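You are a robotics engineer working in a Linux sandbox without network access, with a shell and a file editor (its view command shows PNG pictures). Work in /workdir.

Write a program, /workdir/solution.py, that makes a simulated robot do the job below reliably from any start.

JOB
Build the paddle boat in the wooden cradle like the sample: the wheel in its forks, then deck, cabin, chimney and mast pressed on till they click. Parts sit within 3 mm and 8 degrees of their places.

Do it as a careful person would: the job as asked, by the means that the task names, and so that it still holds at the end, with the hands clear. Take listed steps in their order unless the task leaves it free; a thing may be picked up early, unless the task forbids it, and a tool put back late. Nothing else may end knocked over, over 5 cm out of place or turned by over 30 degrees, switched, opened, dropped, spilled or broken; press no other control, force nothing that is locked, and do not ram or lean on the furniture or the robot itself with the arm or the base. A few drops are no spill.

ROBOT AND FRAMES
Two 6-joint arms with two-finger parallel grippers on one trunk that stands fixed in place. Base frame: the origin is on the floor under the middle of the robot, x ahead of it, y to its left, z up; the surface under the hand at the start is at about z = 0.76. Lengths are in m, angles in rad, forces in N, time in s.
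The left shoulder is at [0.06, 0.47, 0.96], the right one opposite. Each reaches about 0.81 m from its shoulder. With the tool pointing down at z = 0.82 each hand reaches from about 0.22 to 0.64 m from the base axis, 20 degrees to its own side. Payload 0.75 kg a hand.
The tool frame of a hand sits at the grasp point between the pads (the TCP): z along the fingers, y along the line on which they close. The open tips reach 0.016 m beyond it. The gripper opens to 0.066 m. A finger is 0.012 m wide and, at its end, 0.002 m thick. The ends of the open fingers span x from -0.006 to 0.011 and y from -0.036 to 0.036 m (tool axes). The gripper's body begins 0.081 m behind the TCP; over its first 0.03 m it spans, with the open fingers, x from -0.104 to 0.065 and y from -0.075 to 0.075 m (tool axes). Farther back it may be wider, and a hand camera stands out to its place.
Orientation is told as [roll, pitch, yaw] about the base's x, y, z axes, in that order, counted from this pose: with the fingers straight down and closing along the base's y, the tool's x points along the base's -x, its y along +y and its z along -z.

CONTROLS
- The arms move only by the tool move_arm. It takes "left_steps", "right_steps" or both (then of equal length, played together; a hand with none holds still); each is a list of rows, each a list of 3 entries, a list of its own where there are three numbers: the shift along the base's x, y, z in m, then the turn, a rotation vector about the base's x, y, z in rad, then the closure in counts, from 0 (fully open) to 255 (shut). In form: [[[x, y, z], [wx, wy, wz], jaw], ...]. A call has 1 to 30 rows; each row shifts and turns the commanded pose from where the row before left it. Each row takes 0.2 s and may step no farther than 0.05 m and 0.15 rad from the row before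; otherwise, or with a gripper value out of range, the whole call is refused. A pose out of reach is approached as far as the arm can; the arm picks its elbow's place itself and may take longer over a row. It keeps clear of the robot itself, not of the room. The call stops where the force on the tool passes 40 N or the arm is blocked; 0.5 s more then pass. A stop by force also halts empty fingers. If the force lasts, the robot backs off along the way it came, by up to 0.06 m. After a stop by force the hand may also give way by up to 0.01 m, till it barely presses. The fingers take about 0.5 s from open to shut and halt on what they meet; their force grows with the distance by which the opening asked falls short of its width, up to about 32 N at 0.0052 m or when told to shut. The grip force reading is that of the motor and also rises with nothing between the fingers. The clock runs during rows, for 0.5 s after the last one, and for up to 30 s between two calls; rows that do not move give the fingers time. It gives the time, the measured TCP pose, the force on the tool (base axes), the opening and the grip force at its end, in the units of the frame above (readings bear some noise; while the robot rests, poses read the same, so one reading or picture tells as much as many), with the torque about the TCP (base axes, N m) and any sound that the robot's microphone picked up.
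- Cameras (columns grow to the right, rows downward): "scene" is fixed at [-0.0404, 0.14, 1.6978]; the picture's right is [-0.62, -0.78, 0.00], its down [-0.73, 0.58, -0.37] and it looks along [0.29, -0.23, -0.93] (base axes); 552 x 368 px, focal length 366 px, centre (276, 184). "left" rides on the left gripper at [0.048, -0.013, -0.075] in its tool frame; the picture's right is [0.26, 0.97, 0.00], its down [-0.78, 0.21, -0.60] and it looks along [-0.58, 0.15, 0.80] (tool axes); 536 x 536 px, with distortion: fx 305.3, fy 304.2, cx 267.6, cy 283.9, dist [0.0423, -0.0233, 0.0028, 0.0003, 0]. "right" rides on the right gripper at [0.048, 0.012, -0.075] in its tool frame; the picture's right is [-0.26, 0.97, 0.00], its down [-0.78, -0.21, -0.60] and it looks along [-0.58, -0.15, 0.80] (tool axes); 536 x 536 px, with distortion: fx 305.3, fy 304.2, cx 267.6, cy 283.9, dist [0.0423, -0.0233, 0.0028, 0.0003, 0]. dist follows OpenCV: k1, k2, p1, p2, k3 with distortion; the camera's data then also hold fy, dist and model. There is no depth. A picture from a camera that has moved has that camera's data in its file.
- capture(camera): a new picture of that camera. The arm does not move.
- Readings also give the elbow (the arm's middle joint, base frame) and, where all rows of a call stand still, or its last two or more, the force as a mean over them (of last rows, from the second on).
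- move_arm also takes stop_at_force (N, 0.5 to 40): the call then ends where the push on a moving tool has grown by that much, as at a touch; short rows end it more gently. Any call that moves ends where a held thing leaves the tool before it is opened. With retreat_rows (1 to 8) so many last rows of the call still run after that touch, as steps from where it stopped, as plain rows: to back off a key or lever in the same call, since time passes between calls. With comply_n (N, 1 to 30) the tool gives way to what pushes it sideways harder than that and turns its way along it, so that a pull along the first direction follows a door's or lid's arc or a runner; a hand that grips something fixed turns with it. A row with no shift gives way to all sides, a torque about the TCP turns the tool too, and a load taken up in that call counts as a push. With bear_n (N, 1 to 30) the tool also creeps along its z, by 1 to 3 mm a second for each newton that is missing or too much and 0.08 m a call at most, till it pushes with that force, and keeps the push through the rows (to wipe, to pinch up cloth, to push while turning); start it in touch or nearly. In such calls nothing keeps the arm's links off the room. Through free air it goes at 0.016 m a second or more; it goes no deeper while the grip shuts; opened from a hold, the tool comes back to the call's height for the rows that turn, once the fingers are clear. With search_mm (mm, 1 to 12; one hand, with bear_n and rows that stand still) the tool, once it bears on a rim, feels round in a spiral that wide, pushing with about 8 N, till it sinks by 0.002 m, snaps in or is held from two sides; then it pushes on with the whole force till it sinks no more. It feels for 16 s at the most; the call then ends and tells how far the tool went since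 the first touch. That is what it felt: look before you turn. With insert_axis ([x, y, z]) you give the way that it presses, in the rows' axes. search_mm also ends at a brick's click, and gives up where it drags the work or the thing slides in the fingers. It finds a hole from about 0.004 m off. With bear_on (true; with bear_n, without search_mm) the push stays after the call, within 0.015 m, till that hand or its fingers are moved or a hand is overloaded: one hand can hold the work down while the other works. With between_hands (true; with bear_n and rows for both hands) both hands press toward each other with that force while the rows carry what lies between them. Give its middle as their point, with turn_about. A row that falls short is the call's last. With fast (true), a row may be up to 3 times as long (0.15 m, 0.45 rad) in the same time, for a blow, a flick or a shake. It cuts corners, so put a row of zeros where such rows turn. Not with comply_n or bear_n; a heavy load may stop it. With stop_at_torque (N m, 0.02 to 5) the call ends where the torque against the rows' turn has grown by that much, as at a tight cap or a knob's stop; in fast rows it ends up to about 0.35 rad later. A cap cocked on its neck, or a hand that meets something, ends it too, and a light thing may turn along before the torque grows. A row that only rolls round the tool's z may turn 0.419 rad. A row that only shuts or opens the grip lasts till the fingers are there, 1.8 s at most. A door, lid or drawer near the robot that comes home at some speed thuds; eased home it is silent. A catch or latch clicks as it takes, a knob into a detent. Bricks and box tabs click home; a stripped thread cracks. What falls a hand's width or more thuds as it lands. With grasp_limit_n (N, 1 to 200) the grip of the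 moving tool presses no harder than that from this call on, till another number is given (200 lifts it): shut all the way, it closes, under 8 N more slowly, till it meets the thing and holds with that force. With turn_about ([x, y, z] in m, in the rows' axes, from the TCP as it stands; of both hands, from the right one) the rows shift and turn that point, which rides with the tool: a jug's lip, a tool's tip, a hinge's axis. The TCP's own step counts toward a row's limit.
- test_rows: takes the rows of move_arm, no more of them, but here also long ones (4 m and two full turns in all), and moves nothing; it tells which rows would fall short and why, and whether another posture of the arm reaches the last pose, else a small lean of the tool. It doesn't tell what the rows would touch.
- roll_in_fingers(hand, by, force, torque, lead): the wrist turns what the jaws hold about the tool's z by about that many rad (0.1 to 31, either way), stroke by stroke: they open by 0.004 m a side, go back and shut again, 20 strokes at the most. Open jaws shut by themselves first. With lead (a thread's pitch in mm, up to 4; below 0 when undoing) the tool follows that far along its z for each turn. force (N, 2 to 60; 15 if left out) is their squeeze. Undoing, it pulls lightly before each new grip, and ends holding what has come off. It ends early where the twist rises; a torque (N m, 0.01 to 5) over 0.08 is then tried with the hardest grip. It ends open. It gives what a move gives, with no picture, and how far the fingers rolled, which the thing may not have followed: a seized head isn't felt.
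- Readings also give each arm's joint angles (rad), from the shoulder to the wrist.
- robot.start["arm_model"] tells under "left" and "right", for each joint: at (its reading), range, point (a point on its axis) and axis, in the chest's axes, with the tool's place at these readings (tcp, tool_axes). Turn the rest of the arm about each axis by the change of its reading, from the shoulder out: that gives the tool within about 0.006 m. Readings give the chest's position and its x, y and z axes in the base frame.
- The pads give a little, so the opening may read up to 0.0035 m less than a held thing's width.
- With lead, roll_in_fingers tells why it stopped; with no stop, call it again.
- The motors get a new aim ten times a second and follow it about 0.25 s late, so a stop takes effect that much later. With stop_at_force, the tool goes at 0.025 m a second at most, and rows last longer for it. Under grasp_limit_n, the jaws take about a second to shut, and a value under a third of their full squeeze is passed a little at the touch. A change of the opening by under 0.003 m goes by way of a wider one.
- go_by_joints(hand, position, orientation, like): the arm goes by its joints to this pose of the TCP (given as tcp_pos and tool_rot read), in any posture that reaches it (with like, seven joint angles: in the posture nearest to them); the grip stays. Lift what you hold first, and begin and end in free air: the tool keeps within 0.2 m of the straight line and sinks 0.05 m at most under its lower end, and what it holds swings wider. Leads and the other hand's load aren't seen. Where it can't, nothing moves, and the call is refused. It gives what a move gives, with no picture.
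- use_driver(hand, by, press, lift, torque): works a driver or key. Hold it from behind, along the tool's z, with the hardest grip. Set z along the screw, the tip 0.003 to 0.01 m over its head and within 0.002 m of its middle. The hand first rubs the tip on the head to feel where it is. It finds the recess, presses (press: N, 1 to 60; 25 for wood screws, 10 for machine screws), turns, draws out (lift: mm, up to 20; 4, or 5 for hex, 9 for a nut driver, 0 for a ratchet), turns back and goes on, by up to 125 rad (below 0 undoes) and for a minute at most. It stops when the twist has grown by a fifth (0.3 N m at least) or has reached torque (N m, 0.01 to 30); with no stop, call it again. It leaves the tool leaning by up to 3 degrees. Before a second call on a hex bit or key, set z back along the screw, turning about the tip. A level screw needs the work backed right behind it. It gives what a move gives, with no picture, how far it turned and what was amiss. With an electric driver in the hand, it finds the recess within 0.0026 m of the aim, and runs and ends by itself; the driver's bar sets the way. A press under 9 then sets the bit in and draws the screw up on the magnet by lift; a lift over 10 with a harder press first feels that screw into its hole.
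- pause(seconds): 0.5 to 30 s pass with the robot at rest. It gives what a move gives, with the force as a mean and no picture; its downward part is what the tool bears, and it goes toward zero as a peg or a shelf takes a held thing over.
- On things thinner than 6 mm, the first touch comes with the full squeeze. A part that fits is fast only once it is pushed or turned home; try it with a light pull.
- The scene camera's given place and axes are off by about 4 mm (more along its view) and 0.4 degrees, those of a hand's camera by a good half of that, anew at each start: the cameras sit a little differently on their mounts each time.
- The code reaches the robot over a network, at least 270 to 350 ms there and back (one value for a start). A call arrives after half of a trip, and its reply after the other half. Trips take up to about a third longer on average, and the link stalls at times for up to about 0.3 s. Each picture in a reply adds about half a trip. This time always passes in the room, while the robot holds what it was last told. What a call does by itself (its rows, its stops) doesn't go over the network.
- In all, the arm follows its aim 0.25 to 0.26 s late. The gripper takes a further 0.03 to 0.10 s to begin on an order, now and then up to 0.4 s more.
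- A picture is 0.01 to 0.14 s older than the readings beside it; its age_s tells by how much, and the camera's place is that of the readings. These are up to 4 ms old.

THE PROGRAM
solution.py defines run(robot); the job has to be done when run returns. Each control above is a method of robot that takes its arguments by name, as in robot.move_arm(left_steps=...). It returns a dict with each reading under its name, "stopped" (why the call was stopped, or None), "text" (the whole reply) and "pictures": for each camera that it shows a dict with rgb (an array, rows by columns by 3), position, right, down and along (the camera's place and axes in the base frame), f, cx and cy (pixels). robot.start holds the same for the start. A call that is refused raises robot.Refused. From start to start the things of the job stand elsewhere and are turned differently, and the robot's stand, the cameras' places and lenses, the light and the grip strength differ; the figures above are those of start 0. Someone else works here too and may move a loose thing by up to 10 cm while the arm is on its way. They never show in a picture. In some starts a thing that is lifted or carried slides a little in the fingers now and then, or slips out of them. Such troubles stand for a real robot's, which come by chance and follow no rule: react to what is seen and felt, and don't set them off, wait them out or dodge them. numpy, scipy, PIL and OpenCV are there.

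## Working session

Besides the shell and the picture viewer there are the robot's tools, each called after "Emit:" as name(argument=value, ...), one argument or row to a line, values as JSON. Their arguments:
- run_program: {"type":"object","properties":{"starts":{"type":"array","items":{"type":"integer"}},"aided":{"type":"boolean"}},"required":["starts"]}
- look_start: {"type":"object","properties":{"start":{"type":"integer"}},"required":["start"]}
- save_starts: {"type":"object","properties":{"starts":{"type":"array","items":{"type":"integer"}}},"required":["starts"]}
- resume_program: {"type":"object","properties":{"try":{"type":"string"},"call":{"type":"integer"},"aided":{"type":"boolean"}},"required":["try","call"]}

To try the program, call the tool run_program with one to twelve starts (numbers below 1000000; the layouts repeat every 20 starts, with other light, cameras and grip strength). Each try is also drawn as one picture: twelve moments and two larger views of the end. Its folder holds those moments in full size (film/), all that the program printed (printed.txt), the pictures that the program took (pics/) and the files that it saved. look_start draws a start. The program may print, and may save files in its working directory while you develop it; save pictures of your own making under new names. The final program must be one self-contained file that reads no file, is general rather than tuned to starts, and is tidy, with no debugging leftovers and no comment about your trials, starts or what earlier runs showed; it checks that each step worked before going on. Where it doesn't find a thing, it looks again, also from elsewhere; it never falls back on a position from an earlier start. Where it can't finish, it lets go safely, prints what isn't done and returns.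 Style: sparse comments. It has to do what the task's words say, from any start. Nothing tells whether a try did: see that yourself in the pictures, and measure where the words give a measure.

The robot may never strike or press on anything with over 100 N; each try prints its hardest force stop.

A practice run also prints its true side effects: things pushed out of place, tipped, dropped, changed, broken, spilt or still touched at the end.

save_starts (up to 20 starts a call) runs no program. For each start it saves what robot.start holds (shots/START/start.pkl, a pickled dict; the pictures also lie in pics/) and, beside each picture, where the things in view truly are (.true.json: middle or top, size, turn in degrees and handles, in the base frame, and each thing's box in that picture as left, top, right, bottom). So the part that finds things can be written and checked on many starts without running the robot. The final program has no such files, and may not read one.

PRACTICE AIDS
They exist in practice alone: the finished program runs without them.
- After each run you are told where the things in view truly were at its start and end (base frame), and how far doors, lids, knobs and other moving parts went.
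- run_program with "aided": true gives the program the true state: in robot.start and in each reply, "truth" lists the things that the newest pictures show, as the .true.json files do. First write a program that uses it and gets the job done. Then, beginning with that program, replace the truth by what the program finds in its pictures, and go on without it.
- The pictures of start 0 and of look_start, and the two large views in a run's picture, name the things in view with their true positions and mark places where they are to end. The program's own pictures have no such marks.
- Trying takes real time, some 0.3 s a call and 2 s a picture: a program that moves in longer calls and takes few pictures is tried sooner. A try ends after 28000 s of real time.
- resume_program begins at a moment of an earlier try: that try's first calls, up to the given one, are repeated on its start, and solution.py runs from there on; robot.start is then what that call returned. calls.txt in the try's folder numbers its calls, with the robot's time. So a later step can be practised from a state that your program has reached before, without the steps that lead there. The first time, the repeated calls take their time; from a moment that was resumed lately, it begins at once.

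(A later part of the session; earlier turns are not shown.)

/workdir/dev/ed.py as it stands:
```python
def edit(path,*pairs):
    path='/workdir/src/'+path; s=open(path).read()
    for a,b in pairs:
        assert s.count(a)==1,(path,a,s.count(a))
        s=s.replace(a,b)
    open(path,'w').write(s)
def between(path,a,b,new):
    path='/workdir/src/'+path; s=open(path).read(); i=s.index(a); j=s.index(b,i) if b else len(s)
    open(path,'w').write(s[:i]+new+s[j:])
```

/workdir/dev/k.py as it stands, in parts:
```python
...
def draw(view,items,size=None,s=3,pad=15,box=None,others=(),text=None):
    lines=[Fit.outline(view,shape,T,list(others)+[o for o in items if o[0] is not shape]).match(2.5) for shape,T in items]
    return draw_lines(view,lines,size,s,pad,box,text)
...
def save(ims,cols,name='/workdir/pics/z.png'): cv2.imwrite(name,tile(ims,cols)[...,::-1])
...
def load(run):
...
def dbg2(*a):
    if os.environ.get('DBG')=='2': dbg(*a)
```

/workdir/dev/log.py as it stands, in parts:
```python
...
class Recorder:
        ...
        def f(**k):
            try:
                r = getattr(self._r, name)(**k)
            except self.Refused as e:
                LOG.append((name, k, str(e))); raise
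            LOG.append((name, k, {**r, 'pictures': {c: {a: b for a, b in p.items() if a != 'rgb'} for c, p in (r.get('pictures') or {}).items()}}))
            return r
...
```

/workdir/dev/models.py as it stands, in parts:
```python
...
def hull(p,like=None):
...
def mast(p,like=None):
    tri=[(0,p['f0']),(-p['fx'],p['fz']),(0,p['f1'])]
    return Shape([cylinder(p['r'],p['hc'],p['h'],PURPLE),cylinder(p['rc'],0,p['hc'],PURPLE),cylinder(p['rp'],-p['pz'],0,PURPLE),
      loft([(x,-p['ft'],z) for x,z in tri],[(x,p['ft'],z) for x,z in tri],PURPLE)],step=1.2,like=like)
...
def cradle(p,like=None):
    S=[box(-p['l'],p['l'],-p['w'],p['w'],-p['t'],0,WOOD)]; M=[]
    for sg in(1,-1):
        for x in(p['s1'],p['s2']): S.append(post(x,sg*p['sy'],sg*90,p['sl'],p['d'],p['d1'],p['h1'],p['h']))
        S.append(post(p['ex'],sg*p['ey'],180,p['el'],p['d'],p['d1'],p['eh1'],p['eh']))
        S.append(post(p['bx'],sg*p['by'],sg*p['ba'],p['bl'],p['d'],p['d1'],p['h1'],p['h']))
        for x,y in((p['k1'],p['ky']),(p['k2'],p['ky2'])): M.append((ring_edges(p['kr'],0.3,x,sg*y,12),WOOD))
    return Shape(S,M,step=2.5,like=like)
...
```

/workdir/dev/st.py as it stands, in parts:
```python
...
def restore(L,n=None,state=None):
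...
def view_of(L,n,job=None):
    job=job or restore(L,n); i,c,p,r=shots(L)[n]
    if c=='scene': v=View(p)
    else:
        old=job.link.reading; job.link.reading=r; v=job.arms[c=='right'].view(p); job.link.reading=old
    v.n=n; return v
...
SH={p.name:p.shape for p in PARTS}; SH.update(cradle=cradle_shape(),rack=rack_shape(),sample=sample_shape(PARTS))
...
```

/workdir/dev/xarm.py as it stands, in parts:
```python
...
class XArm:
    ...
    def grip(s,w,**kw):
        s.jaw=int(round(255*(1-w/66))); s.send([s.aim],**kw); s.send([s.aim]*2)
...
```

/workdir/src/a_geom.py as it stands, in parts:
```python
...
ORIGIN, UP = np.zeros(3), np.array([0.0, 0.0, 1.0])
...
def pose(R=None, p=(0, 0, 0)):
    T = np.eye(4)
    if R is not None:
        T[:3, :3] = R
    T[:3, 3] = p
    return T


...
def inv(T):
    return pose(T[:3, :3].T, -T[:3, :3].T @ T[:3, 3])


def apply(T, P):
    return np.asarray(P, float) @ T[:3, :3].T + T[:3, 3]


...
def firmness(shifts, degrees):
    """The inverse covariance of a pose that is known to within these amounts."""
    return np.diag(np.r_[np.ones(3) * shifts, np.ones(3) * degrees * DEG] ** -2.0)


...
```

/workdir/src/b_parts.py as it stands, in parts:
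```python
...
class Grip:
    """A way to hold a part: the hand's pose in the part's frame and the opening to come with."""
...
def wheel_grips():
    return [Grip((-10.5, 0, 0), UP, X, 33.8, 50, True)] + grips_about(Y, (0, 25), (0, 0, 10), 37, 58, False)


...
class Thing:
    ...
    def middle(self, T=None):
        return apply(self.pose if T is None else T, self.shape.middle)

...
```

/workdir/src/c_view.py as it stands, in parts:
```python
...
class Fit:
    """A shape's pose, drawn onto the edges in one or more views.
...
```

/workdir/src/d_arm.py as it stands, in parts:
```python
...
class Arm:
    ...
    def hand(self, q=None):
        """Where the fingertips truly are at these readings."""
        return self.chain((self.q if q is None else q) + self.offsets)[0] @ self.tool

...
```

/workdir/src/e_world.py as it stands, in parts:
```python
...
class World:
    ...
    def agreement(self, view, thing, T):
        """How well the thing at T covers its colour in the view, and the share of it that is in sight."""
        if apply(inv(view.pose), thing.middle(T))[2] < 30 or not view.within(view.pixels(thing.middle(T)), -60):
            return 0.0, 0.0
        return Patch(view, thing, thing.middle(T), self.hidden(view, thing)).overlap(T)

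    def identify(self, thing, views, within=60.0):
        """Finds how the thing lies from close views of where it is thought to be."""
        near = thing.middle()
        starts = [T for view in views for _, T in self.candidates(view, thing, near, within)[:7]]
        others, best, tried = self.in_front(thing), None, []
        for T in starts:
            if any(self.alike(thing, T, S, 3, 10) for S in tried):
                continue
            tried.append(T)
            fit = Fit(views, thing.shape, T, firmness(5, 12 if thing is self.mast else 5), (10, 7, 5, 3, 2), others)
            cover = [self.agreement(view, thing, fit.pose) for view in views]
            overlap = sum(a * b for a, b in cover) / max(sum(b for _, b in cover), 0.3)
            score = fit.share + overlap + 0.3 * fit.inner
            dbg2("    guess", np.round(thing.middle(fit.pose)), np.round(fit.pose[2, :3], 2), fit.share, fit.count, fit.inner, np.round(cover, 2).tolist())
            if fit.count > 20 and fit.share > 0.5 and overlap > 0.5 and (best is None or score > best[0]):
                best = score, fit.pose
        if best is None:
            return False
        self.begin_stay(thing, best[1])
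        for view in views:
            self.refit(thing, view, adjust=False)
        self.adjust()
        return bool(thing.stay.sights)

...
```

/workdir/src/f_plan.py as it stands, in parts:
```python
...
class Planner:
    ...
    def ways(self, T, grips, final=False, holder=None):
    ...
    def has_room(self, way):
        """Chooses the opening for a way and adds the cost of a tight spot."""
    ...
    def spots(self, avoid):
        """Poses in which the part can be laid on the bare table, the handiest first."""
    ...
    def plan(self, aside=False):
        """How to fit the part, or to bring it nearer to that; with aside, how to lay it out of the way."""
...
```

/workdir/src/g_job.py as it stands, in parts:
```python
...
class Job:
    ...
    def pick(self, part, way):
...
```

Emit:
run_program(
  starts=[0,1,3,4,5,6,9,13],
)

```text
start 0: the program ran to its end; ended at 664 s after 296 calls; force stops 0; side effects: none; picture: runs/030_start0/film.png
truly, at the start (base frame, m): red hull middle [0.299, 0.206, 0.774], turned 160.0 degrees; green paddle wheel middle [0.333, 0.11, 0.779], turned -103.0 degrees; yellow deck middle [0.279, -0.256, 0.766], turned -104.0 degrees; blue cabin middle [0.375, -0.176, 0.778], turned -107.0 degrees; orange chimney middle [0.363, -0.305, 0.782], turned 139.0 degrees; purple mast middle [0.349, -0.118, 0.774], turned 103.0 degrees; glued sample boat middle [0.452, 0.026, 0.817], turned -90.0 degrees; marker pen middle [0.505, 0.05, 0.769], turned -78.0 degrees; kitchen scale tare button middle [0.469, -0.305, 0.779], slid to -0.0 (shut 0.0, open 0.002); olive towel middle [0.645, 0.149, 0.781]; kitchen scale middle [0.555, -0.25, 0.769], turned -90.0 degrees; sealer timer middle [0.677, -0.167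, 0.79], turned to -51.4 degrees (shut -120.0, open 120.0)
truly, at the end (base frame, m): red hull middle [0.325, -0.036, 0.784], turned -91.0 degrees; green paddle wheel middle [0.327, 0.027, 0.791], turned -91.0 degrees; yellow deck middle [0.325, -0.036, 0.798], turned -91.0 degrees; blue cabin middle [0.325, -0.046, 0.816], turned -91.0 degrees; orange chimney middle [0.326, -0.01, 0.82], turned 132.0 degrees; purple mast middle [0.325, -0.074, 0.831], turned 89.0 degrees; kitchen scale tare button middle [0.469, -0.305, 0.779], slid to -0.0 (shut 0.0, open 0.002); kitchen scale middle [0.555, -0.25, 0.769], turned -90.0 degrees
truly, parts that move: kitchen scale tare button slides from 0 (shut) to 2 (open) mm: -0 at the start, -0 to -0 on the way, -0 at the end; sealer timer turns from -120 (shut) to 120 (open) degrees: -51.4 at the start, -51.4 to -51.4 on the way, -51.4 at the end; sealer arm turns from -20 (shut) to 0 (open) degrees: -20 at the start, -20 to -20 on the way, -20 at the end
The boat is built.
calls 296 pictures 89 real 614 cpu 86

start 1: the program ran to its end; ended at 139 s after 38 calls; force stops 0; side effects: none; picture: runs/030_start1/film.png
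truly, at the start (base frame, m): red hull middle [0.393, 0.327, 0.774], turned -9.0 degrees; green paddle wheel middle [0.471, 0.204, 0.779], turned -105.0 degrees; yellow deck middle [0.415, -0.221, 0.766], turned 169.0 degrees; blue cabin middle [0.471, -0.088, 0.778], turned -14.0 degrees; orange chimney middle [0.582, -0.024, 0.782], turned -106.0 degrees; purple mast middle [0.438, 0.009, 0.774], turned -126.0 degrees; glued sample boat middle [0.552, 0.126, 0.817], turned -90.0 degrees; marker pen middle [0.605, 0.15, 0.769], turned -78.0 degrees; kitchen scale tare button middle [0.569, -0.205, 0.779], slid to -0.0 (shut 0.0, open 0.002); olive towel middle [0.745, 0.249, 0.781]
truly, at the end (base frame, m): red hull middle [0.393, 0.327, 0.774], turned -9.0 degrees; green paddle wheel middle [0.471, 0.204, 0.779], turned -105.0 degrees; yellow deck middle [0.415, -0.221, 0.766], turned 169.0 degrees; blue cabin middle [0.471, -0.088, 0.778], turned -14.0 degrees; orange chimney middle [0.582, -0.024, 0.782], turned -106.0 degrees; purple mast middle [0.438, 0.009, 0.774], turned -126.0 degrees; kitchen scale tare button middle [0.569, -0.205, 0.779], slid to -0.0 (shut 0.0, open 0.002); glued sample boat middle [0.552, 0.126, 0.817], turned -90.0 degrees
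truly, parts that move: kitchen scale tare button slides from 0 (shut) to 2 (open) mm: -0 at the start, -0 to -0 on the way, -0 at the end; sealer timer turns from -120 (shut) to 120 (open) degrees: -51.4 at the start, -51.4 to -51.4 on the way, -51.4 at the end
neither hand can get at the mast
neither hand can get at the mast
neither hand can get at the mast
neither hand can get at the mast
neither hand can get at the mast
Not fitted: hull, wheel, deck, cabin, chimney, mast
calls 38 pictures 17 real 221 cpu 60

start 3: the program ran to its end; ended at 204 s after 63 calls; force stops 0; side effects: none; picture: runs/030_start3/film.png
truly, at the start (base frame, m): red hull middle [0.369, 0.31, 0.774], turned 168.0 degrees; green paddle wheel middle [0.32, 0.146, 0.779], turned -71.0 degrees; yellow deck middle [0.285, -0.199, 0.766], turned -90.0 degrees; blue cabin middle [0.399, -0.274, 0.778], turned 35.0 degrees; orange chimney middle [0.369, 0.055, 0.792], turned -83.0 degrees; purple mast middle [0.428, -0.016, 0.77], turned 0.0 degrees; glued sample boat middle [0.502, 0.076, 0.817], turned -90.0 degrees; marker pen middle [0.555, 0.1, 0.769], turned -78.0 degrees; kitchen scale tare button middle [0.519, -0.255, 0.779], slid to -0.0 (shut 0.0, open 0.002); olive towel middle [0.695, 0.199, 0.781]
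truly, at the end (base frame, m): red hull middle [0.369, 0.31, 0.774], turned 168.0 degrees; green paddle wheel middle [0.32, 0.146, 0.779], turned -71.0 degrees; yellow deck middle [0.285, -0.199, 0.766], turned -90.0 degrees; blue cabin middle [0.399, -0.274, 0.778], turned 35.0 degrees; orange chimney middle [0.439, 0.182, 0.782], turned 9.0 degrees; purple mast middle [0.428, -0.016, 0.77], turned 0.0 degrees; kitchen scale tare button middle [0.519, -0.255, 0.779], slid to -0.0 (shut 0.0, open 0.002); kitchen scale middle [0.605, -0.2, 0.769], turned -90.0 degrees; glued sample boat middle [0.502, 0.076, 0.817], turned -90.0 degrees
truly, parts that move: kitchen scale tare button slides from 0 (shut) to 2 (open) mm: -0 at the start, -0 to -0 on the way, -0 at the end; sealer timer turns from -120 (shut) to 120 (open) degrees: -51.4 at the start, -51.4 to -51.4 on the way, -51.4 at the end; tool cupboard door turns from 0 (shut) to 108 (open) degrees: 0 at the start, 0 to 0 on the way, 0 at the end; top stock drawer slides from 0 (shut) to 475 (open) mm: 0 at the start, 0 to 0 on the way, 0 at the end
neither hand can get at the mast
neither hand can get at the mast
neither hand can get at the mast
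neither hand can get at the mast
neither hand can get at the mast
Not fitted: hull, wheel, deck, cabin, chimney, mast
calls 63 pictures 23 real 284 cpu 84

start 4: the program ran to its end; ended at 218 s after 86 calls; force stops 0; side effects: boat hull is still touched; picture: runs/030_start4/film.png
truly, at the start (base frame, m): red hull middle [0.337, 0.387, 0.774], turned -60.0 degrees; green paddle wheel middle [0.423, 0.248, 0.779], turned -90.0 degrees; yellow deck middle [0.372, -0.047, 0.766], turned 23.0 degrees; blue cabin middle [0.478, 0.054, 0.778], turned 74.0 degrees; orange chimney middle [0.309, -0.148, 0.782], turned -84.0 degrees; purple mast middle [0.376, 0.074, 0.774], turned -41.0 degrees; kitchen scale tare button middle [0.519, -0.155, 0.779], slid to -0.0 (shut 0.0, open 0.002); kitchen scale middle [0.605, -0.1, 0.769], turned -90.0 degrees; glued sample boat middle [0.502, 0.176, 0.817], turned -90.0 degrees; marker pen middle [0.555, 0.2, 0.769], turned -78.0 degrees; sealer timer middle [0.727, -0.016, 0.79], turned to -51.4 degrees (shut -120.0, open 120.0)
truly, at the end (base frame, m): red hull middle [0.386, -0.008, 0.894], turned -14.0 degrees; green paddle wheel middle [0.423, 0.248, 0.779], turned -90.0 degrees; yellow deck middle [0.372, -0.047, 0.766], turned 23.0 degrees; blue cabin middle [0.478, 0.054, 0.778], turned 74.0 degrees; orange chimney middle [0.309, -0.148, 0.782], turned -84.0 degrees; purple mast middle [0.324, 0.255, 0.764], turned -143.0 degrees; kitchen scale tare button middle [0.519, -0.155, 0.779], slid to -0.0 (shut 0.0, open 0.002); glued sample boat middle [0.502, 0.176, 0.817], turned -90.0 degrees; kitchen scale middle [0.605, -0.1, 0.769], turned -90.0 degrees; marker pen middle [0.555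, 0.2, 0.769], turned -78.0 degrees; sealer timer middle [0.727, -0.016, 0.79], turned to -51.4 degrees (shut -120.0, open 120.0)
truly, parts that move: kitchen scale tare button slides from 0 (shut) to 2 (open) mm: -0 at the start, -0 to -0 on the way, -0 at the end; sealer timer turns from -120 (shut) to 120 (open) degrees: -51.4 at the start, -51.4 to -51.4 on the way, -51.4 at the end
the hull is not in the fingers as it was
there is no room to put the hull down
there is no room to put the hull down
there is no room to put the hull down
there is no room to put the hull down
there is no room to put the hull down
there is no room to put the hull down
there is no room to put the hull down
Not fitted: hull, wheel, deck, cabin, chimney, mast
calls 86 pictures 30 real 254 cpu 46

start 5: the program ran to its end; ended at 161 s after 41 calls; force stops 0; side effects: none; picture: runs/030_start5/film.png
truly, at the start (base frame, m): red hull middle [0.43, 0.239, 0.774], turned -51.0 degrees; green paddle wheel middle [0.38, 0.11, 0.779], turned -90.0 degrees; yellow deck middle [0.252, -0.272, 0.766], turned -95.0 degrees; blue cabin middle [0.377, -0.337, 0.778], turned 45.0 degrees; orange chimney middle [0.254, 0.033, 0.782], turned 158.0 degrees; purple mast middle [0.359, -0.1, 0.772], turned 36.0 degrees; glued sample boat middle [0.452, 0.026, 0.817], turned -90.0 degrees; marker pen middle [0.505, 0.05, 0.769], turned -78.0 degrees; olive towel middle [0.645, 0.149, 0.781]; kitchen scale tare button middle [0.469, -0.305, 0.779], slid to -0.0 (shut 0.0, open 0.002)
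truly, at the end (base frame, m): red hull middle [0.43, 0.239, 0.774], turned -51.0 degrees; green paddle wheel middle [0.38, 0.11, 0.779], turned -90.0 degrees; yellow deck middle [0.252, -0.272, 0.766], turned -95.0 degrees; blue cabin middle [0.377, -0.337, 0.778], turned 45.0 degrees; orange chimney middle [0.254, 0.033, 0.782], turned 158.0 degrees; purple mast middle [0.359, -0.1, 0.772], turned 36.0 degrees; kitchen scale tare button middle [0.469, -0.305, 0.779], slid to -0.0 (shut 0.0, open 0.002); kitchen scale middle [0.555, -0.25, 0.769], turned -90.0 degrees
truly, parts that move: kitchen scale tare button slides from 0 (shut) to 2 (open) mm: -0 at the start, -0 to -0 on the way, -0 at the end; sealer timer turns from -120 (shut) to 120 (open) degrees: -51.4 at the start, -51.4 to -51.4 on the way, -51.4 at the end
neither hand can get at the mast
neither hand can get at the mast
neither hand can get at the mast
neither hand can get at the mast
neither hand can get at the mast
Not fitted: hull, wheel, deck, cabin, chimney, mast
calls 41 pictures 17 real 221 cpu 64

start 6: the program ran to its end; ended at 464 s after 211 calls; force stops 0; side effects: none; picture: runs/030_start6/film.png
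truly, at the start (base frame, m): red hull middle [0.355, 0.258, 0.774], turned 20.0 degrees; green paddle wheel middle [0.409, 0.104, 0.779], turned -128.0 degrees; yellow deck middle [0.307, -0.251, 0.766], turned -101.0 degrees; blue cabin middle [0.526, -0.115, 0.778], turned -55.0 degrees; orange chimney middle [0.462, -0.193, 0.782], turned 91.0 degrees; purple mast middle [0.405, -0.159, 0.768], turned -19.0 degrees; glued sample boat middle [0.502, 0.026, 0.817], turned -90.0 degrees; marker pen middle [0.555, 0.05, 0.769], turned -78.0 degrees; kitchen scale tare button middle [0.519, -0.305, 0.779], slid to -0.0 (shut 0.0, open 0.002); olive towel middle [0.695, 0.15, 0.781]
truly, at the end (base frame, m): red hull middle [0.376, -0.019, 0.787], turned -91.0 degrees; green paddle wheel middle [0.341, 0.13, 0.779], turned -30.0 degrees; yellow deck middle [0.307, -0.251, 0.766], turned -101.0 degrees; blue cabin middle [0.526, -0.115, 0.778], turned -55.0 degrees; orange chimney middle [0.462, -0.193, 0.782], turned 91.0 degrees; purple mast middle [0.288, -0.047, 0.764], turned 155.0 degrees; kitchen scale tare button middle [0.519, -0.305, 0.779], slid to -0.0 (shut 0.0, open 0.002); kitchen scale middle [0.605, -0.25, 0.769], turned -90.0 degrees
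truly, parts that move: kitchen scale tare button slides from 0 (shut) to 2 (open) mm: -0 at the start, -0 to -0 on the way, -0 at the end; sealer timer turns from -120 (shut) to 120 (open) degrees: -51.4 at the start, -51.4 to -51.4 on the way, -51.4 at the end
the hull is not where it was
the wheel does not sit in its place
the boat is not where it was
the boat is not where it was
the boat is not where it was
Not fitted: wheel, deck, cabin, chimney, mast
calls 211 pictures 62 real 402 cpu 56

start 9: the program ran to its end; ended at 875 s after 413 calls; force stops 1, the hardest at 55 N; side effects: none; picture: runs/030_start9/film.png
truly, at the start (base frame, m): red hull middle [0.374, 0.258, 0.774], turned 154.0 degrees; green paddle wheel middle [0.353, 0.109, 0.779], turned -86.0 degrees; yellow deck middle [0.265, -0.251, 0.766], turned -90.0 degrees; blue cabin middle [0.391, -0.205, 0.778], turned 46.0 degrees; orange chimney middle [0.342, -0.154, 0.769], turned -140.0 degrees; purple mast middle [0.322, -0.081, 0.774], turned 162.0 degrees; kitchen scale tare button middle [0.469, -0.305, 0.779], slid to -0.0 (shut 0.0, open 0.002); glued sample boat middle [0.452, 0.026, 0.817], turned -90.0 degrees; kitchen scale middle [0.555, -0.25, 0.769], turned -90.0 degrees; marker pen middle [0.505, 0.05, 0.769], turned -78.0 degrees; sealer timer middle [0.677, -0.167, 0.79], turned to -51.4 degrees (shut -120.0, open 120.0); olive towel middle [0.645, 0.149, 0.781]; sealer arm middle [0.829, -0.18, 0.898], turned to -20.0 degrees (shut -20.0, open 0.0)
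truly, at the end (base frame, m): red hull middle [0.391, 0.172, 0.774], turned -58.0 degrees; green paddle wheel middle [0.357, 0.225, 0.781], turned -58.0 degrees; yellow deck middle [0.391, 0.172, 0.789], turned -58.0 degrees; blue cabin middle [0.397, 0.163, 0.808], turned 122.0 degrees; orange chimney middle [0.377, 0.194, 0.812], turned -153.0 degrees; purple mast middle [0.411, 0.14, 0.823], turned 122.0 degrees; kitchen scale tare button middle [0.469, -0.305, 0.779], slid to -0.0 (shut 0.0, open 0.002); kitchen scale middle [0.555, -0.25, 0.769], turned -90.0 degrees
truly, parts that move: kitchen scale tare button slides from 0 (shut) to 2 (open) mm: -0 at the start, -0 to -0 on the way, -0 at the end; sealer timer turns from -120 (shut) to 120 (open) degrees: -51.4 at the start, -51.4 to -51.4 on the way, -51.4 at the end; sealer arm turns from -20 (shut) to 0 (open) degrees: -20 at the start, -20 to -20 on the way, -20 at the end
the boat is not where it was
the arm was stopped: stopped in row 5 (left hand): the force on the tool passed its limit at 55 N (the readings are from after the stop); the commanded pose is now the measured one
the mast is nowhere to be seen
the mast is nowhere to be seen
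the mast is nowhere to be seen
Not fitted: mast
calls 413 pictures 147 real 821 cpu 114

start 13: the program ran to its end; ended at 699 s after 316 calls; force stops 0; side effects: none; picture: runs/030_start13/film.png
truly, at the start (base frame, m): red hull middle [0.338, 0.244, 0.774], turned -85.0 degrees; green paddle wheel middle [0.43, 0.16, 0.779], turned -90.0 degrees; yellow deck middle [0.305, -0.195, 0.766], turned -83.0 degrees; blue cabin middle [0.475, -0.062, 0.778], turned 124.0 degrees; orange chimney middle [0.287, -0.022, 0.782], turned -126.0 degrees; purple mast middle [0.413, -0.182, 0.764], turned -33.0 degrees; kitchen scale tare button middle [0.519, -0.255, 0.779], slid to -0.0 (shut 0.0, open 0.002); kitchen scale middle [0.605, -0.2, 0.769], turned -90.0 degrees; glued sample boat middle [0.502, 0.076, 0.817], turned -90.0 degrees; marker pen middle [0.555, 0.1, 0.769], turned -78.0 degrees; sealer timer middle [0.727, -0.117, 0.79], turned to -51.4 degrees (shut -120.0, open 120.0)
truly, at the end (base frame, m): red hull middle [0.375, 0.014, 0.784], turned -91.0 degrees; green paddle wheel middle [0.376, 0.077, 0.791], turned -91.0 degrees; yellow deck middle [0.375, 0.014, 0.798], turned -91.0 degrees; blue cabin middle [0.375, 0.003, 0.816], turned 89.0 degrees; orange chimney middle [0.375, 0.039, 0.82], turned -141.0 degrees; purple mast middle [0.375, -0.025, 0.831], turned 90.0 degrees; kitchen scale tare button middle [0.519, -0.255, 0.779], slid to -0.0 (shut 0.0, open 0.002); kitchen scale middle [0.605, -0.2, 0.769], turned -90.0 degrees; glued sample boat middle [0.502, 0.076, 0.817], turned -90.0 degrees
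truly, parts that move: kitchen scale tare button slides from 0 (shut) to 2 (open) mm: -0 at the start, -0 to -0 on the way, -0 at the end; sealer timer turns from -120 (shut) to 120 (open) degrees: -51.4 at the start, -51.4 to -51.4 on the way, -51.4 at the end; sealer arm turns from -20 (shut) to 0 (open) degrees: -20 at the start, -20 to -20 on the way, -20 at the end
The boat is built.
calls 316 pictures 88 real 576 cpu 62
```

```bash
cd /workdir; for n in 4 6; do echo == $n; cut -c1-150 runs/030_start$n/dbg.txt | head -60; done; echo == 9; cut -c1-150 runs/030_start9/dbg.txt | tail -52
```

```text
== 4
[39/17] mast left left False 0.1
[47/19]   at grip 1 [-0.6 -1.4 -0.5 -0.5  0.1 -0.1]
[61/23] hull left right True 10.0
[70/25]   at grip 0 [ 1.1 -0.7 -0.4  0.   0.4 -0.1]
[78/28]   other hand sees [ 0.8  0.7  1.6  0.9 -0.4 -0.2] 0.75 144
[80/29]   other hand sees [-0.4  0.4  0.2  0.7 -0.1  1.4] 0.76 139
[81/29]   taker at [-1.2  1.  -0.3 -0.   0.1  0.2]
[86/30] !! the hull is not in the fingers as it was
[86/30] !! there is no room to put the hull down
[86/30] !! there is no room to put the hull down
[86/30] !! there is no room to put the hull down
[86/30] !! there is no room to put the hull down
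[86/30] !! there is no room to put the hull down
[86/30] !! there is no room to put the hull down
[86/30] !! there is no room to put the hull down
== 6
[39/17] mast right right False 1.1
[50/19]   at grip 2 [ 2.   2.4  0.   0.5 -0.2  0.6]
[53/20]   grip changed [ 0.4 -0.6  0.7  1.5 -2.2 -0.8]
[56/21]   grip changed [ 0.   0.1 -0.1  3.2  0.2  0.3]
[66/23] hull left left True 1.7
[68/24] !! the hull is not where it was
[72/26] hull left left True 1.6
[81/28]   at grip 2 [-1.7 -3.2  0.6 -0.2  0.2  0.2]
[88/31]   look 4.84
[91/32]   look 1.0
[92/32]   down [ 1.1 -1.   5.2] [2.5, -2.8, 3.2] 4
[93/32]   down [0.4 0.6 3.8] [3.7, -5.4, -0.5] 8
[94/32]   down [-0.8  1.8  1.5] [7.6, -12.5, 2.0] 12
[99/34]   hull sits [-0.1 -1.  -0.  -0.6  0.1  0.1] 0.91 snaps 0 pops 0
[103/36] wheel left left True 0.3
[114/38]   at grip 2 [ 1.6  0.9 -0.9 -0.4 -0.3  0.2]
[117/39]   grip changed [-1.2  0.3 -0.5  0.1 -2.6 -0. ]
[119/40]   look 5.27
[125/41]   look 1.22
[126/41]   down [ 0.5  0.2 -0.4] [-2.7, 1.0, 3.9] 4
[131/43]   wheel sits [ -3.2   1.   -1.   -3.3  -0.1 -80.4] 0.21 snaps 0 pops 0
[131/43] !! the wheel does not sit in its place
[135/45] wheel left left True 0.3
[142/47]   at grip 0 [-0.2 -1.   0.1 -0.2 -0.1 -0.1]
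[145/48]   grip changed [-1.9  0.1 -0.2  0.5 -4.4  0.1]
[147/49] !! the boat is not where it was
[158/51] wheel left left True 0.2
[167/53]   at grip 2 [ 3.5 -3.3 -1.1  0.3 -0.3 -0. ]
[172/55] !! the boat is not where it was
[183/57] wheel left left True 0.2
[190/59]   at grip 0 [-0.4 -0.7 -0.8  0.2  0.3  0.1]
[195/61]   look 4.97
[203/62] !! the boat is not where it was
== 9
[171/57]   look 0.41
[172/57]   heard snap
[172/57]   down [-1.6  0.6 -0. ] [-5.3, -8.2, 2.1] 4
[177/59]   cabin sits [  -0.3    0.     0.1   -0.6    2.6 -179.8] 0.89 snaps 2 pops 0
[181/61] chimney right left True 11.9
[194/63]   at grip 3 [ 2.   2.8  3.5  0.7 -0.5 -0.4]
[197/64]   slid [-7.9  0.7 -3.5  0.3  5.8  0.2] 0.78
[197/64]   grip changed [-7.9  0.7 -3.5  0.3  5.8  0.2]
[199/65]   slid [ 0.2 -0.1  1.1  0.4 18.5  1.9] 1.0
[199/65]   grip changed [ 0.2 -0.1  1.1  0.4 18.5  1.9]
[201/66]   other hand sees [ 3.2  2.1 -2.1  2.2 -0.4  0.2] 0.98 123
[203/67]   other hand sees [ 0.1 -0.  -0.  -0.1  0.   0.1] 0.98 128
[204/67]   taker at [ 0.5 -0.3 -0.1  0.1 -0.  -0. ]
[211/69]   grip changed [ 1.5 -0.2 -0.   0.5  2.7 -0.1]
[211/69]   look 14.47
[214/70]   look 1.03
[215/70]   heard snap
[215/70]   down [ 0.6 -0.4  1.5] [-2.1, 4.4, 7.2] 4
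[220/72]   chimney sits [-0.1 -0.2  0.8  0.3  0.1 45.2] 0.88 snaps 3 pops 0
[225/74] mast right left True 7.7
[234/76]   at grip 0 [ 0.7  0.2 -0.5  0.  -0.1  0. ]
[237/77]   grip changed [-0.7 -0.2 -0.3 -3.7 -0.1 -0. ]
[239/78]   grip changed [ 0.4  0.1 -0.6  5.4  2.1  0.4]
[241/79]   other hand sees [ 0.7 -0.6 -0.3 15.4  9.1  8.6] 0.94 119
[243/80]   other hand sees [-0.6 -0.  -0.2 -0.5 -0.9  0.1] 0.97 108
[244/80]   taker at [-0.8  0.3  0.7  0.2  0.1 -0.2]
[249/81]   grip changed [-1.   0.9  0.7 -1.7 -1.9 -0. ]
[251/82]   look 14.27
[261/83]   look 1.57
[269/84]   look 0.68
[270/84]   heard snap
[270/84]   down [0.3 0.2 4.8] [-6.4, 12.1, 3.5] 4
[271/84]   down [0.3 1.  4.8] [-0.3, 1.2, 2.0] 8
[272/84] stopped in row 5 (left hand): it sank and bears again, or is held from two sides; the commanded pose is now the measured one
[272/84]   feel ['t: 598.4', 'the left tool went since the first touch: [0.002, -0.0033, 0.0027]', 'stopped in row 5 (left hand): it sank and bears ag
[272/84]   down [ 4.  -5.1  7.6] [-9.6, 17.4, -2.5] 12
[273/85]   grip changed [ 2.  -1.9 -0.6  2.1  2.5  0.4]
[273/85]   seen [ 1.2  1.3  7.8  0.9 -0.4 -0.5]
[276/86]   grip changed [-3.3  1.2  0.9 -1.3 -3.9  0.7]
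[276/86] !! the boat is not where it was
[279/86]   heard pop
[281/86] stopped in row 5 (left hand): the force on the tool passed its limit at 55 N (the readings are from after the stop); the commanded pose is no
[281/86] !! the arm was stopped: stopped in row 5 (left hand): the force on the tool passed its limit at 55 N (the readings are from after the stop); 
[286/88]   seeking mast
[288/89]   seeking mast
[327/107] !! the mast is nowhere to be seen
[327/107]   seeking mast
[329/108]   seeking mast
[368/126] !! the mast is nowhere to be seen
[368/126]   seeking mast
[374/129]   seeking mast
[412/147] !! the mast is nowhere to be seen
```

```bash
cd /workdir/dev; python st.py 030_start6 "[33,39,40,41,42,48]" 400 3 full
```

```text
(no output)
```

View /workdir/pics/z.png

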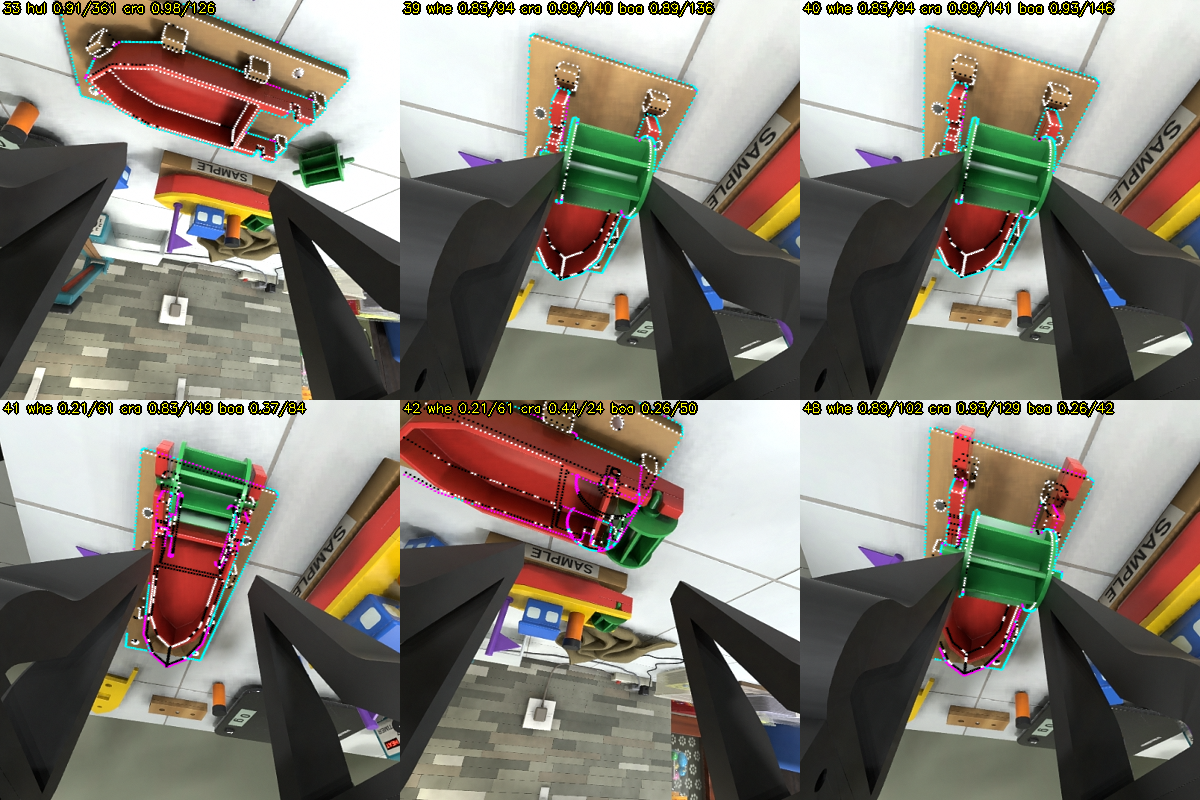

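```bash
cd /workdir/dev; cat > t9.py <<'E'
"""python t9.py RUN a b: hand pose in the boat's/cradle's frame for calls a..b"""
from st import *
L=load(sys.argv[1]); a,b=int(sys.argv[2]),int(sys.argv[3])
s=[x for x in L['notes'] if x['kind']=='state' and x['at']<=a][-1]
job=restore(L,state=s); W=job.world; B=(W.boat or W.cradle).pose
for i in range(a,b+1):
    n,k,r=L['log'][i-1]
    if n!='move_arm': continue
    side='left' if 'left_steps' in k else 'right'; arm=job.arms[side=='right']; job.link.reading=r
    H=inv(B)@arm.hand()
    print(i,side[0],len(k[side+'_steps']),'tips',np.round(H[:3,3],1),'z',np.round(H[:3,2],2),'y',np.round(H[:3,1],2),'w',round(arm.width,1),'jaw',k[side+'_steps'][-1][2],r[side+'_gripper_force'],r[side+'_force'], np.round(apply(H,arm.grip[:3,3]),1) if arm.held else '')
E
python t9.py 030_start6 125 128;python t9.py 030_start0 150 156;  grep -A12 "wheel left" ../runs/030_start0/dbg.txt | grep -m2 down
```

```text
126 l 7 tips [-67.7   0.2  28.7] z [ 0.12 -0.01 -0.99] y [ 0.    1.   -0.01] w 33.1 jaw 255 19.9 [-2.7, 1.0, 3.9] [-64.    0.4  20.6]
127 l 5 tips [-67.8   0.4  28.5] z [ 0.12 -0.01 -0.99] y [ 0.    1.   -0.01] w 38.2 jaw 85 0.1 [1.5, -2.9, -0.6] [-64.1   0.6  20.4]
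128 l 7 tips [-74.8   1.3  82.4] z [ 0.11 -0.01 -0.99] y [-0.01  1.   -0.01] w 43.8 jaw 85 0.2 [-2.2, 0.4, -6.1] [-71.1   1.5  74.3]
151 r 6 tips [ 0.1  3.3 65.7] z [-0.04  0.02 -1.  ] y [ 0.5  -0.86 -0.03] w 0.1 jaw 255 22.5 [-0.4, -0.8, -1.1] 
152 r 5 tips [ 7.3 -1.2 33. ] z [ 0.02 -0.02 -1.  ] y [ 0.5  -0.86  0.02] w 0.1 jaw 255 22.0 [-3.1, -4.4, 2.0] 
153 r 3 tips [ 7.5 -1.1 32.9] z [ 0.02 -0.02 -1.  ] y [ 0.5  -0.86  0.02] w 0.1 jaw 255 22.0 [0.3, 1.8, 1.5] 
154 r 3 tips [ 7.8 -1.6 32.2] z [ 0.02 -0.02 -1.  ] y [ 0.5  -0.86  0.03] w 0.1 jaw 255 22.3 [2.8, 3.1, 2.7] 
155 r 3 tips [ 9.7 -2.1 29. ] z [ 0.02 -0.02 -1.  ] y [ 0.5  -0.86  0.03] w 0.1 jaw 255 21.9 [1.9, 2.7, 5.6] 
156 r 3 tips [ 9.7 -2.1 28.8] z [ 0.02 -0.02 -1.  ] y [ 0.5  -0.86  0.03] w 0.1 jaw 255 22.0 [-0.1, 0.1, 10.7] 
[111/39]   down [ 0.1 -1.1 -0.1] [-0.5, 2.6, 3.6] 4
[140/49]   down [0.6 0.5 1.6] [-2.1, -2.6, 4.9] 4
```

```bash
cd /workdir/dev; python st.py 030_start4 "[0,21,25,26,27,29]" 420 3 full
```

```text
(no output)
```

View /workdir/pics/z.png

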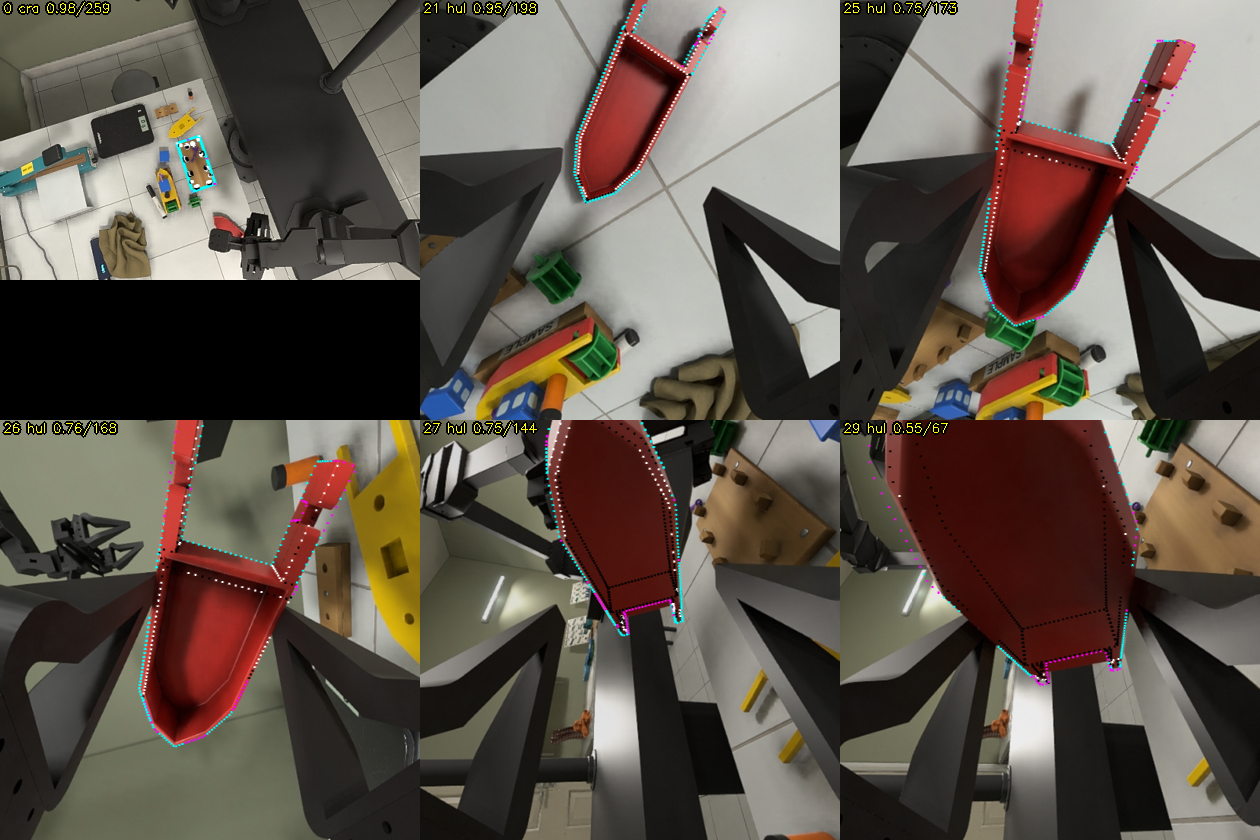

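```bash
cd /workdir/dev; cat > t8.py <<'E'
from st import *
L=load('030_start4')
job=restore(L,23); W=job.world
P=Planner(W,W.hull); pl=P.plan()
print(pl.pick.grip.pose, pl.end.grip.pose, pl.end.final, pl.cost)
for w in P.fittings[:12]: print(w.arm.side, np.round(w.grip.pose[:3,2],2), np.round(w.grip.pose[:3,0],2), round(w.cost,1), P.has_room(w), round(w.cost,1))
for w in P.ways(W.hull.pose,W.hull.grips)[:12]: print('pick',w.arm.side, np.round(w.grip.pose[:3,2],2), np.round(w.grip.pose[:3,0],2), w.grip.fits, round(w.cost,1), P.has_room(w), round(w.cost,1))
job=restore(L,29); print(inv(job.arms[1].grip))
E
python t8.py
```

```text
[[ -1.  -0.  -0. -25.]
 [  0.  -1.   0.   0.]
 [ -0.  -0.   1.  13.]
 [  0.   0.   0.   1.]] [[ 0.87 -0.   -0.5  -3.  ]
 [ 0.   -1.    0.    0.  ]
 [-0.5  -0.   -0.87 15.  ]
 [ 0.    0.    0.    1.  ]] True 10.041294794449762
left [ 0.  0. -1.] [-1.  0.  0.] 0.0 True 0.0
left [-0.17  0.   -0.98] [-0.98  0.    0.17] 0.2 True 0.2
left [ 0.17  0.   -0.98] [-0.98  0.   -0.17] 0.2 True 0.2
left [ 0.  0. -1.] [ 1. -0.  0.] 0.5 True 0.5
left [ 0.17  0.   -0.98] [ 0.98 -0.    0.17] 0.5 True 0.5
left [-0.17  0.   -0.98] [ 0.98  0.   -0.17] 0.8 True 0.8
left [ 0.34  0.   -0.94] [-0.94  0.   -0.34] 0.9 True 0.9
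left [ 0.34  0.   -0.94] [ 0.94 -0.    0.34] 1.1 True 1.1
left [-0.34  0.   -0.94] [-0.94  0.    0.34] 1.3 True 1.3
left [-0.34  0.   -0.94] [ 0.94  0.   -0.34] 1.9 True 1.9
left [ 0.5   0.   -0.87] [-0.87  0.   -0.5 ] 2.2 True 2.2
left [ 0.5   0.   -0.87] [ 0.87 -0.    0.5 ] 2.2 True 2.2
pick left [-0.  0.  1.] [-1.  0. -0.] False 0.0 True 0.0
pick left [-0.  0.  1.] [-1.  0. -0.] False 0.0 True 0.0
pick left [-0.  0.  1.] [ 1. -0.  0.] False 0.5 True 0.5
pick left [-0.34  0.    0.94] [-0.94  0.   -0.34] False 0.5 True 0.5
pick left [-0.34  0.    0.94] [-0.94  0.   -0.34] False 0.5 True 0.5
pick left [-0.  0.  1.] [ 1. -0.  0.] False 0.6 True 0.6
pick left [0.34 0.   0.94] [ 0.94  0.   -0.34] False 0.9 True 0.9
pick left [0.34 0.   0.94] [-0.94  0.    0.34] False 0.9 True 0.9
pick left [0.34 0.   0.94] [-0.94  0.    0.34] False 0.9 True 0.9
pick left [0.34 0.   0.94] [ 0.94  0.   -0.34] False 1.0 True 1.0
pick left [-0.34  0.    0.94] [ 0.94 -0.    0.34] False 1.5 True 1.5
pick left [-0.34  0.    0.94] [ 0.94 -0.    0.34] False 1.5 True 1.5
[[ 0.87 -0.   -0.5  -3.96]
 [-0.   -1.    0.    0.  ]
 [-0.5  -0.   -0.87 13.84]
 [ 0.    0.    0.    1.  ]]
```

```bash
cd /workdir/dev; cat > t8.py <<'E'
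from st import *
L=load('030_start4')
job=restore(L,21); W=job.world
print(np.round(W.hull.pose,2))
vs=[view_of(L,n,job) for n in (21,22)]
W.identify(W.hull,vs)
ims=[draw(v,[(SH['hull'],W.hull.pose)],500) for v in vs]
save(ims,2)
E
DBG=2 python t8.py
```

```text
[[  0.5    0.87   0.   334.66]
 [ -0.87   0.5    0.   387.44]
 [  0.     0.     1.   760.  ]
 [  0.     0.     0.     1.  ]]
    guess [333. 387. 771.] [0.01 0.02 1.  ] 0.8 254 0.77 [[0.95, 0.95], [0.94, 0.94]]
    guess [333. 387. 777.] [-0.02  0.01 -1.  ] 0.86 356 0.62 [[0.96, 0.95], [0.92, 0.92]]
    guess [347. 365. 770.] [-0.04 -0.05  1.  ] 0.27 120 0.33 [[0.7, 0.96], [0.64, 0.98]]
    guess [345. 366. 774.] [ 0.03  0.02 -1.  ] 0.27 135 0.26 [[0.72, 0.96], [0.65, 0.97]]
    guess [326. 383. 781.] [-0.03  1.   -0.02] 0.16 52 0.15 [[0.57, 0.76], [0.51, 0.77]]
    guess [324. 387. 787.] [ 0.02 -1.    0.04] 0.17 47 0.22 [[0.56, 0.75], [0.5, 0.81]]
    guess [337. 388. 784.] [-0.08 -1.   -0.  ] 0.14 53 0.14 [[0.53, 0.9], [0.55, 0.92]]
    guess [333. 388. 772.] [0.02 0.01 1.  ] 0.81 259 0.77 [[0.96, 0.95], [0.93, 0.92]]
    guess [341. 374. 775.] [-0.05  0.01 -1.  ] 0.22 103 0.28 [[0.7, 0.92], [0.66, 0.92]]
    guess [325. 392. 787.] [-0.05  1.   -0.04] 0.14 49 0.15 [[0.48, 0.88], [0.63, 0.92]]
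    guess [338. 380. 771.] [ 0.05 -0.04  1.  ] 0.28 128 0.39 [[0.66, 0.95], [0.62, 0.95]]
    guess [327. 392. 785.] [-0.03 -1.    0.03] 0.15 55 0.28 [[0.47, 0.85], [0.64, 0.91]]
    guess [321. 393. 788.] [-0.03 -1.   -0.06] 0.2 58 0.15 [[0.46, 0.76], [0.67, 0.81]]
```

View /workdir/pics/z.png

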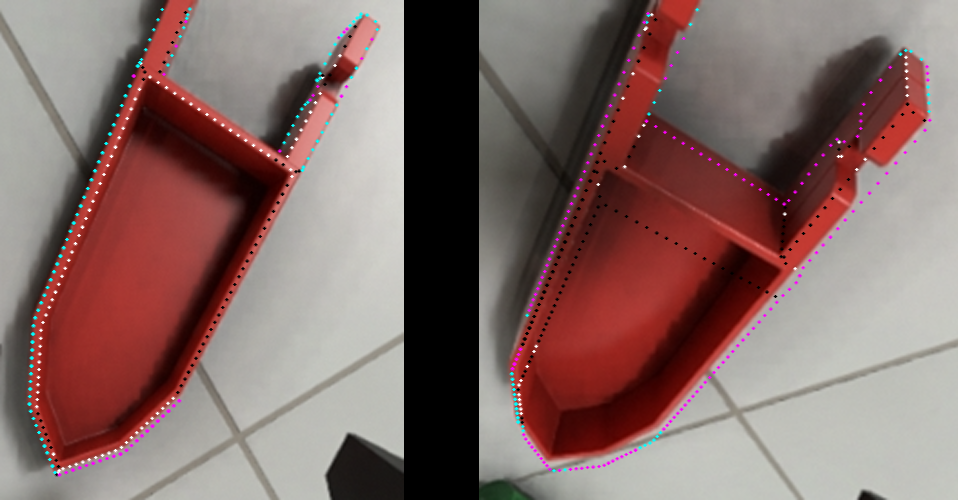

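```bash
cd /workdir/dev; cat > e1.py <<'E'
from ed import *
between('e_world.py',"            cover = [self.agreement","        if best is None:",'''            if fit.count < 20 or fit.share < 0.35:
                continue
            each = [Fit([view], thing.shape, fit.pose, firmness(1, 0.7), (4, 3, 2), others) for view in views]
            share = sum(f.count for f in each) / max(sum(f.expected for f in each), 1)
            cover = [self.agreement(view, thing, f.pose) for view, f in zip(views, each)]
            overlap = sum(a * b for a, b in cover) / max(sum(b for _, b in cover), 0.3)
            usual = thing is not self.mast and abs(fit.pose[2, 2] - thing.rests[0][2, 2]) < 0.2
            score = share + overlap + 0.4 * np.mean([f.inner for f in each]) + 0.12 * usual
            dbg2("    guess", np.round(thing.middle(fit.pose)), np.round(fit.pose[2, :3], 2), fit.share, share, overlap, [round(f.inner, 2) for f in each], score)
            if share > 0.55 and overlap > 0.5 and (best is None or score > best[0]):
                best = score, fit.pose
''')
edit('b_parts.py',("Grip((-10.5, 0, 0), UP, X, 33.8, 50, True)","Grip((-13, 0, 0), UP, X, 33.8, 50, True)"))
E
python e1.py; DBG=2 python t8.py; cat > t10.py <<'E'
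from st import *
ims=[]
for run in sys.argv[1:]:
    L=load(run); s=[x for x in L['notes'] if x['kind']=='trouble'][0]; job=restore(L,state=s); W=job.world
    n=s['n']-1; v=view_of(L,n,job)
    print(run,np.round(inv(W.cradle.pose)@W.mast.pose,2)[:3].tolist())
    P=Planner(W,W.mast); ws=P.ways(W.mast.pose,W.mast.grips); print(len(ws),[ (w.arm.side[0],round(w.grip.pose[2,3]),round(w.cost,1)) for w in ws if P.has_room(w)][:8], len(P.spots(W.mast.pose)))
    for n in (s['n']-2,s['n']-1): ims.append(draw(view_of(L,n,job),[(SH['mast'],W.mast.pose)],300,pad=50,others=[(SH['cradle'],W.cradle.pose)]))
save(ims,6)
E
python t10.py 030_start1 030_start3 030_start5
```

```text
[[  0.5    0.87   0.   334.66]
 [ -0.87   0.5    0.   387.44]
 [  0.     0.     1.   760.  ]
 [  0.     0.     0.     1.  ]]
    guess [333. 387. 771.] [0.01 0.02 1.  ] 0.8 0.94 0.95 [0.84, 0.88] 2.36
    guess [333. 387. 777.] [-0.02  0.01 -1.  ] 0.86 0.86 0.94 [0.83, 0.58] 2.08
    guess [333. 388. 772.] [0.02 0.01 1.  ] 0.81 0.95 0.94 [0.85, 0.88] 2.36
030_start1 [[-0.8, -0.05, -0.6, 64.42], [0.59, 0.09, -0.8, 42.69], [0.09, -0.99, -0.04, 3.8]]
30 [] 60
030_start3 [[0.0, -0.05, 1.0, 2.22], [-0.87, -0.5, -0.02, 45.41], [0.5, -0.87, -0.05, 5.18]]
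47 [] 60
030_start5 [[0.57, 0.07, 0.82, 46.59], [-0.8, -0.18, 0.58, 10.81], [0.19, -0.98, -0.05, 5.31]]
72 [] 60
```

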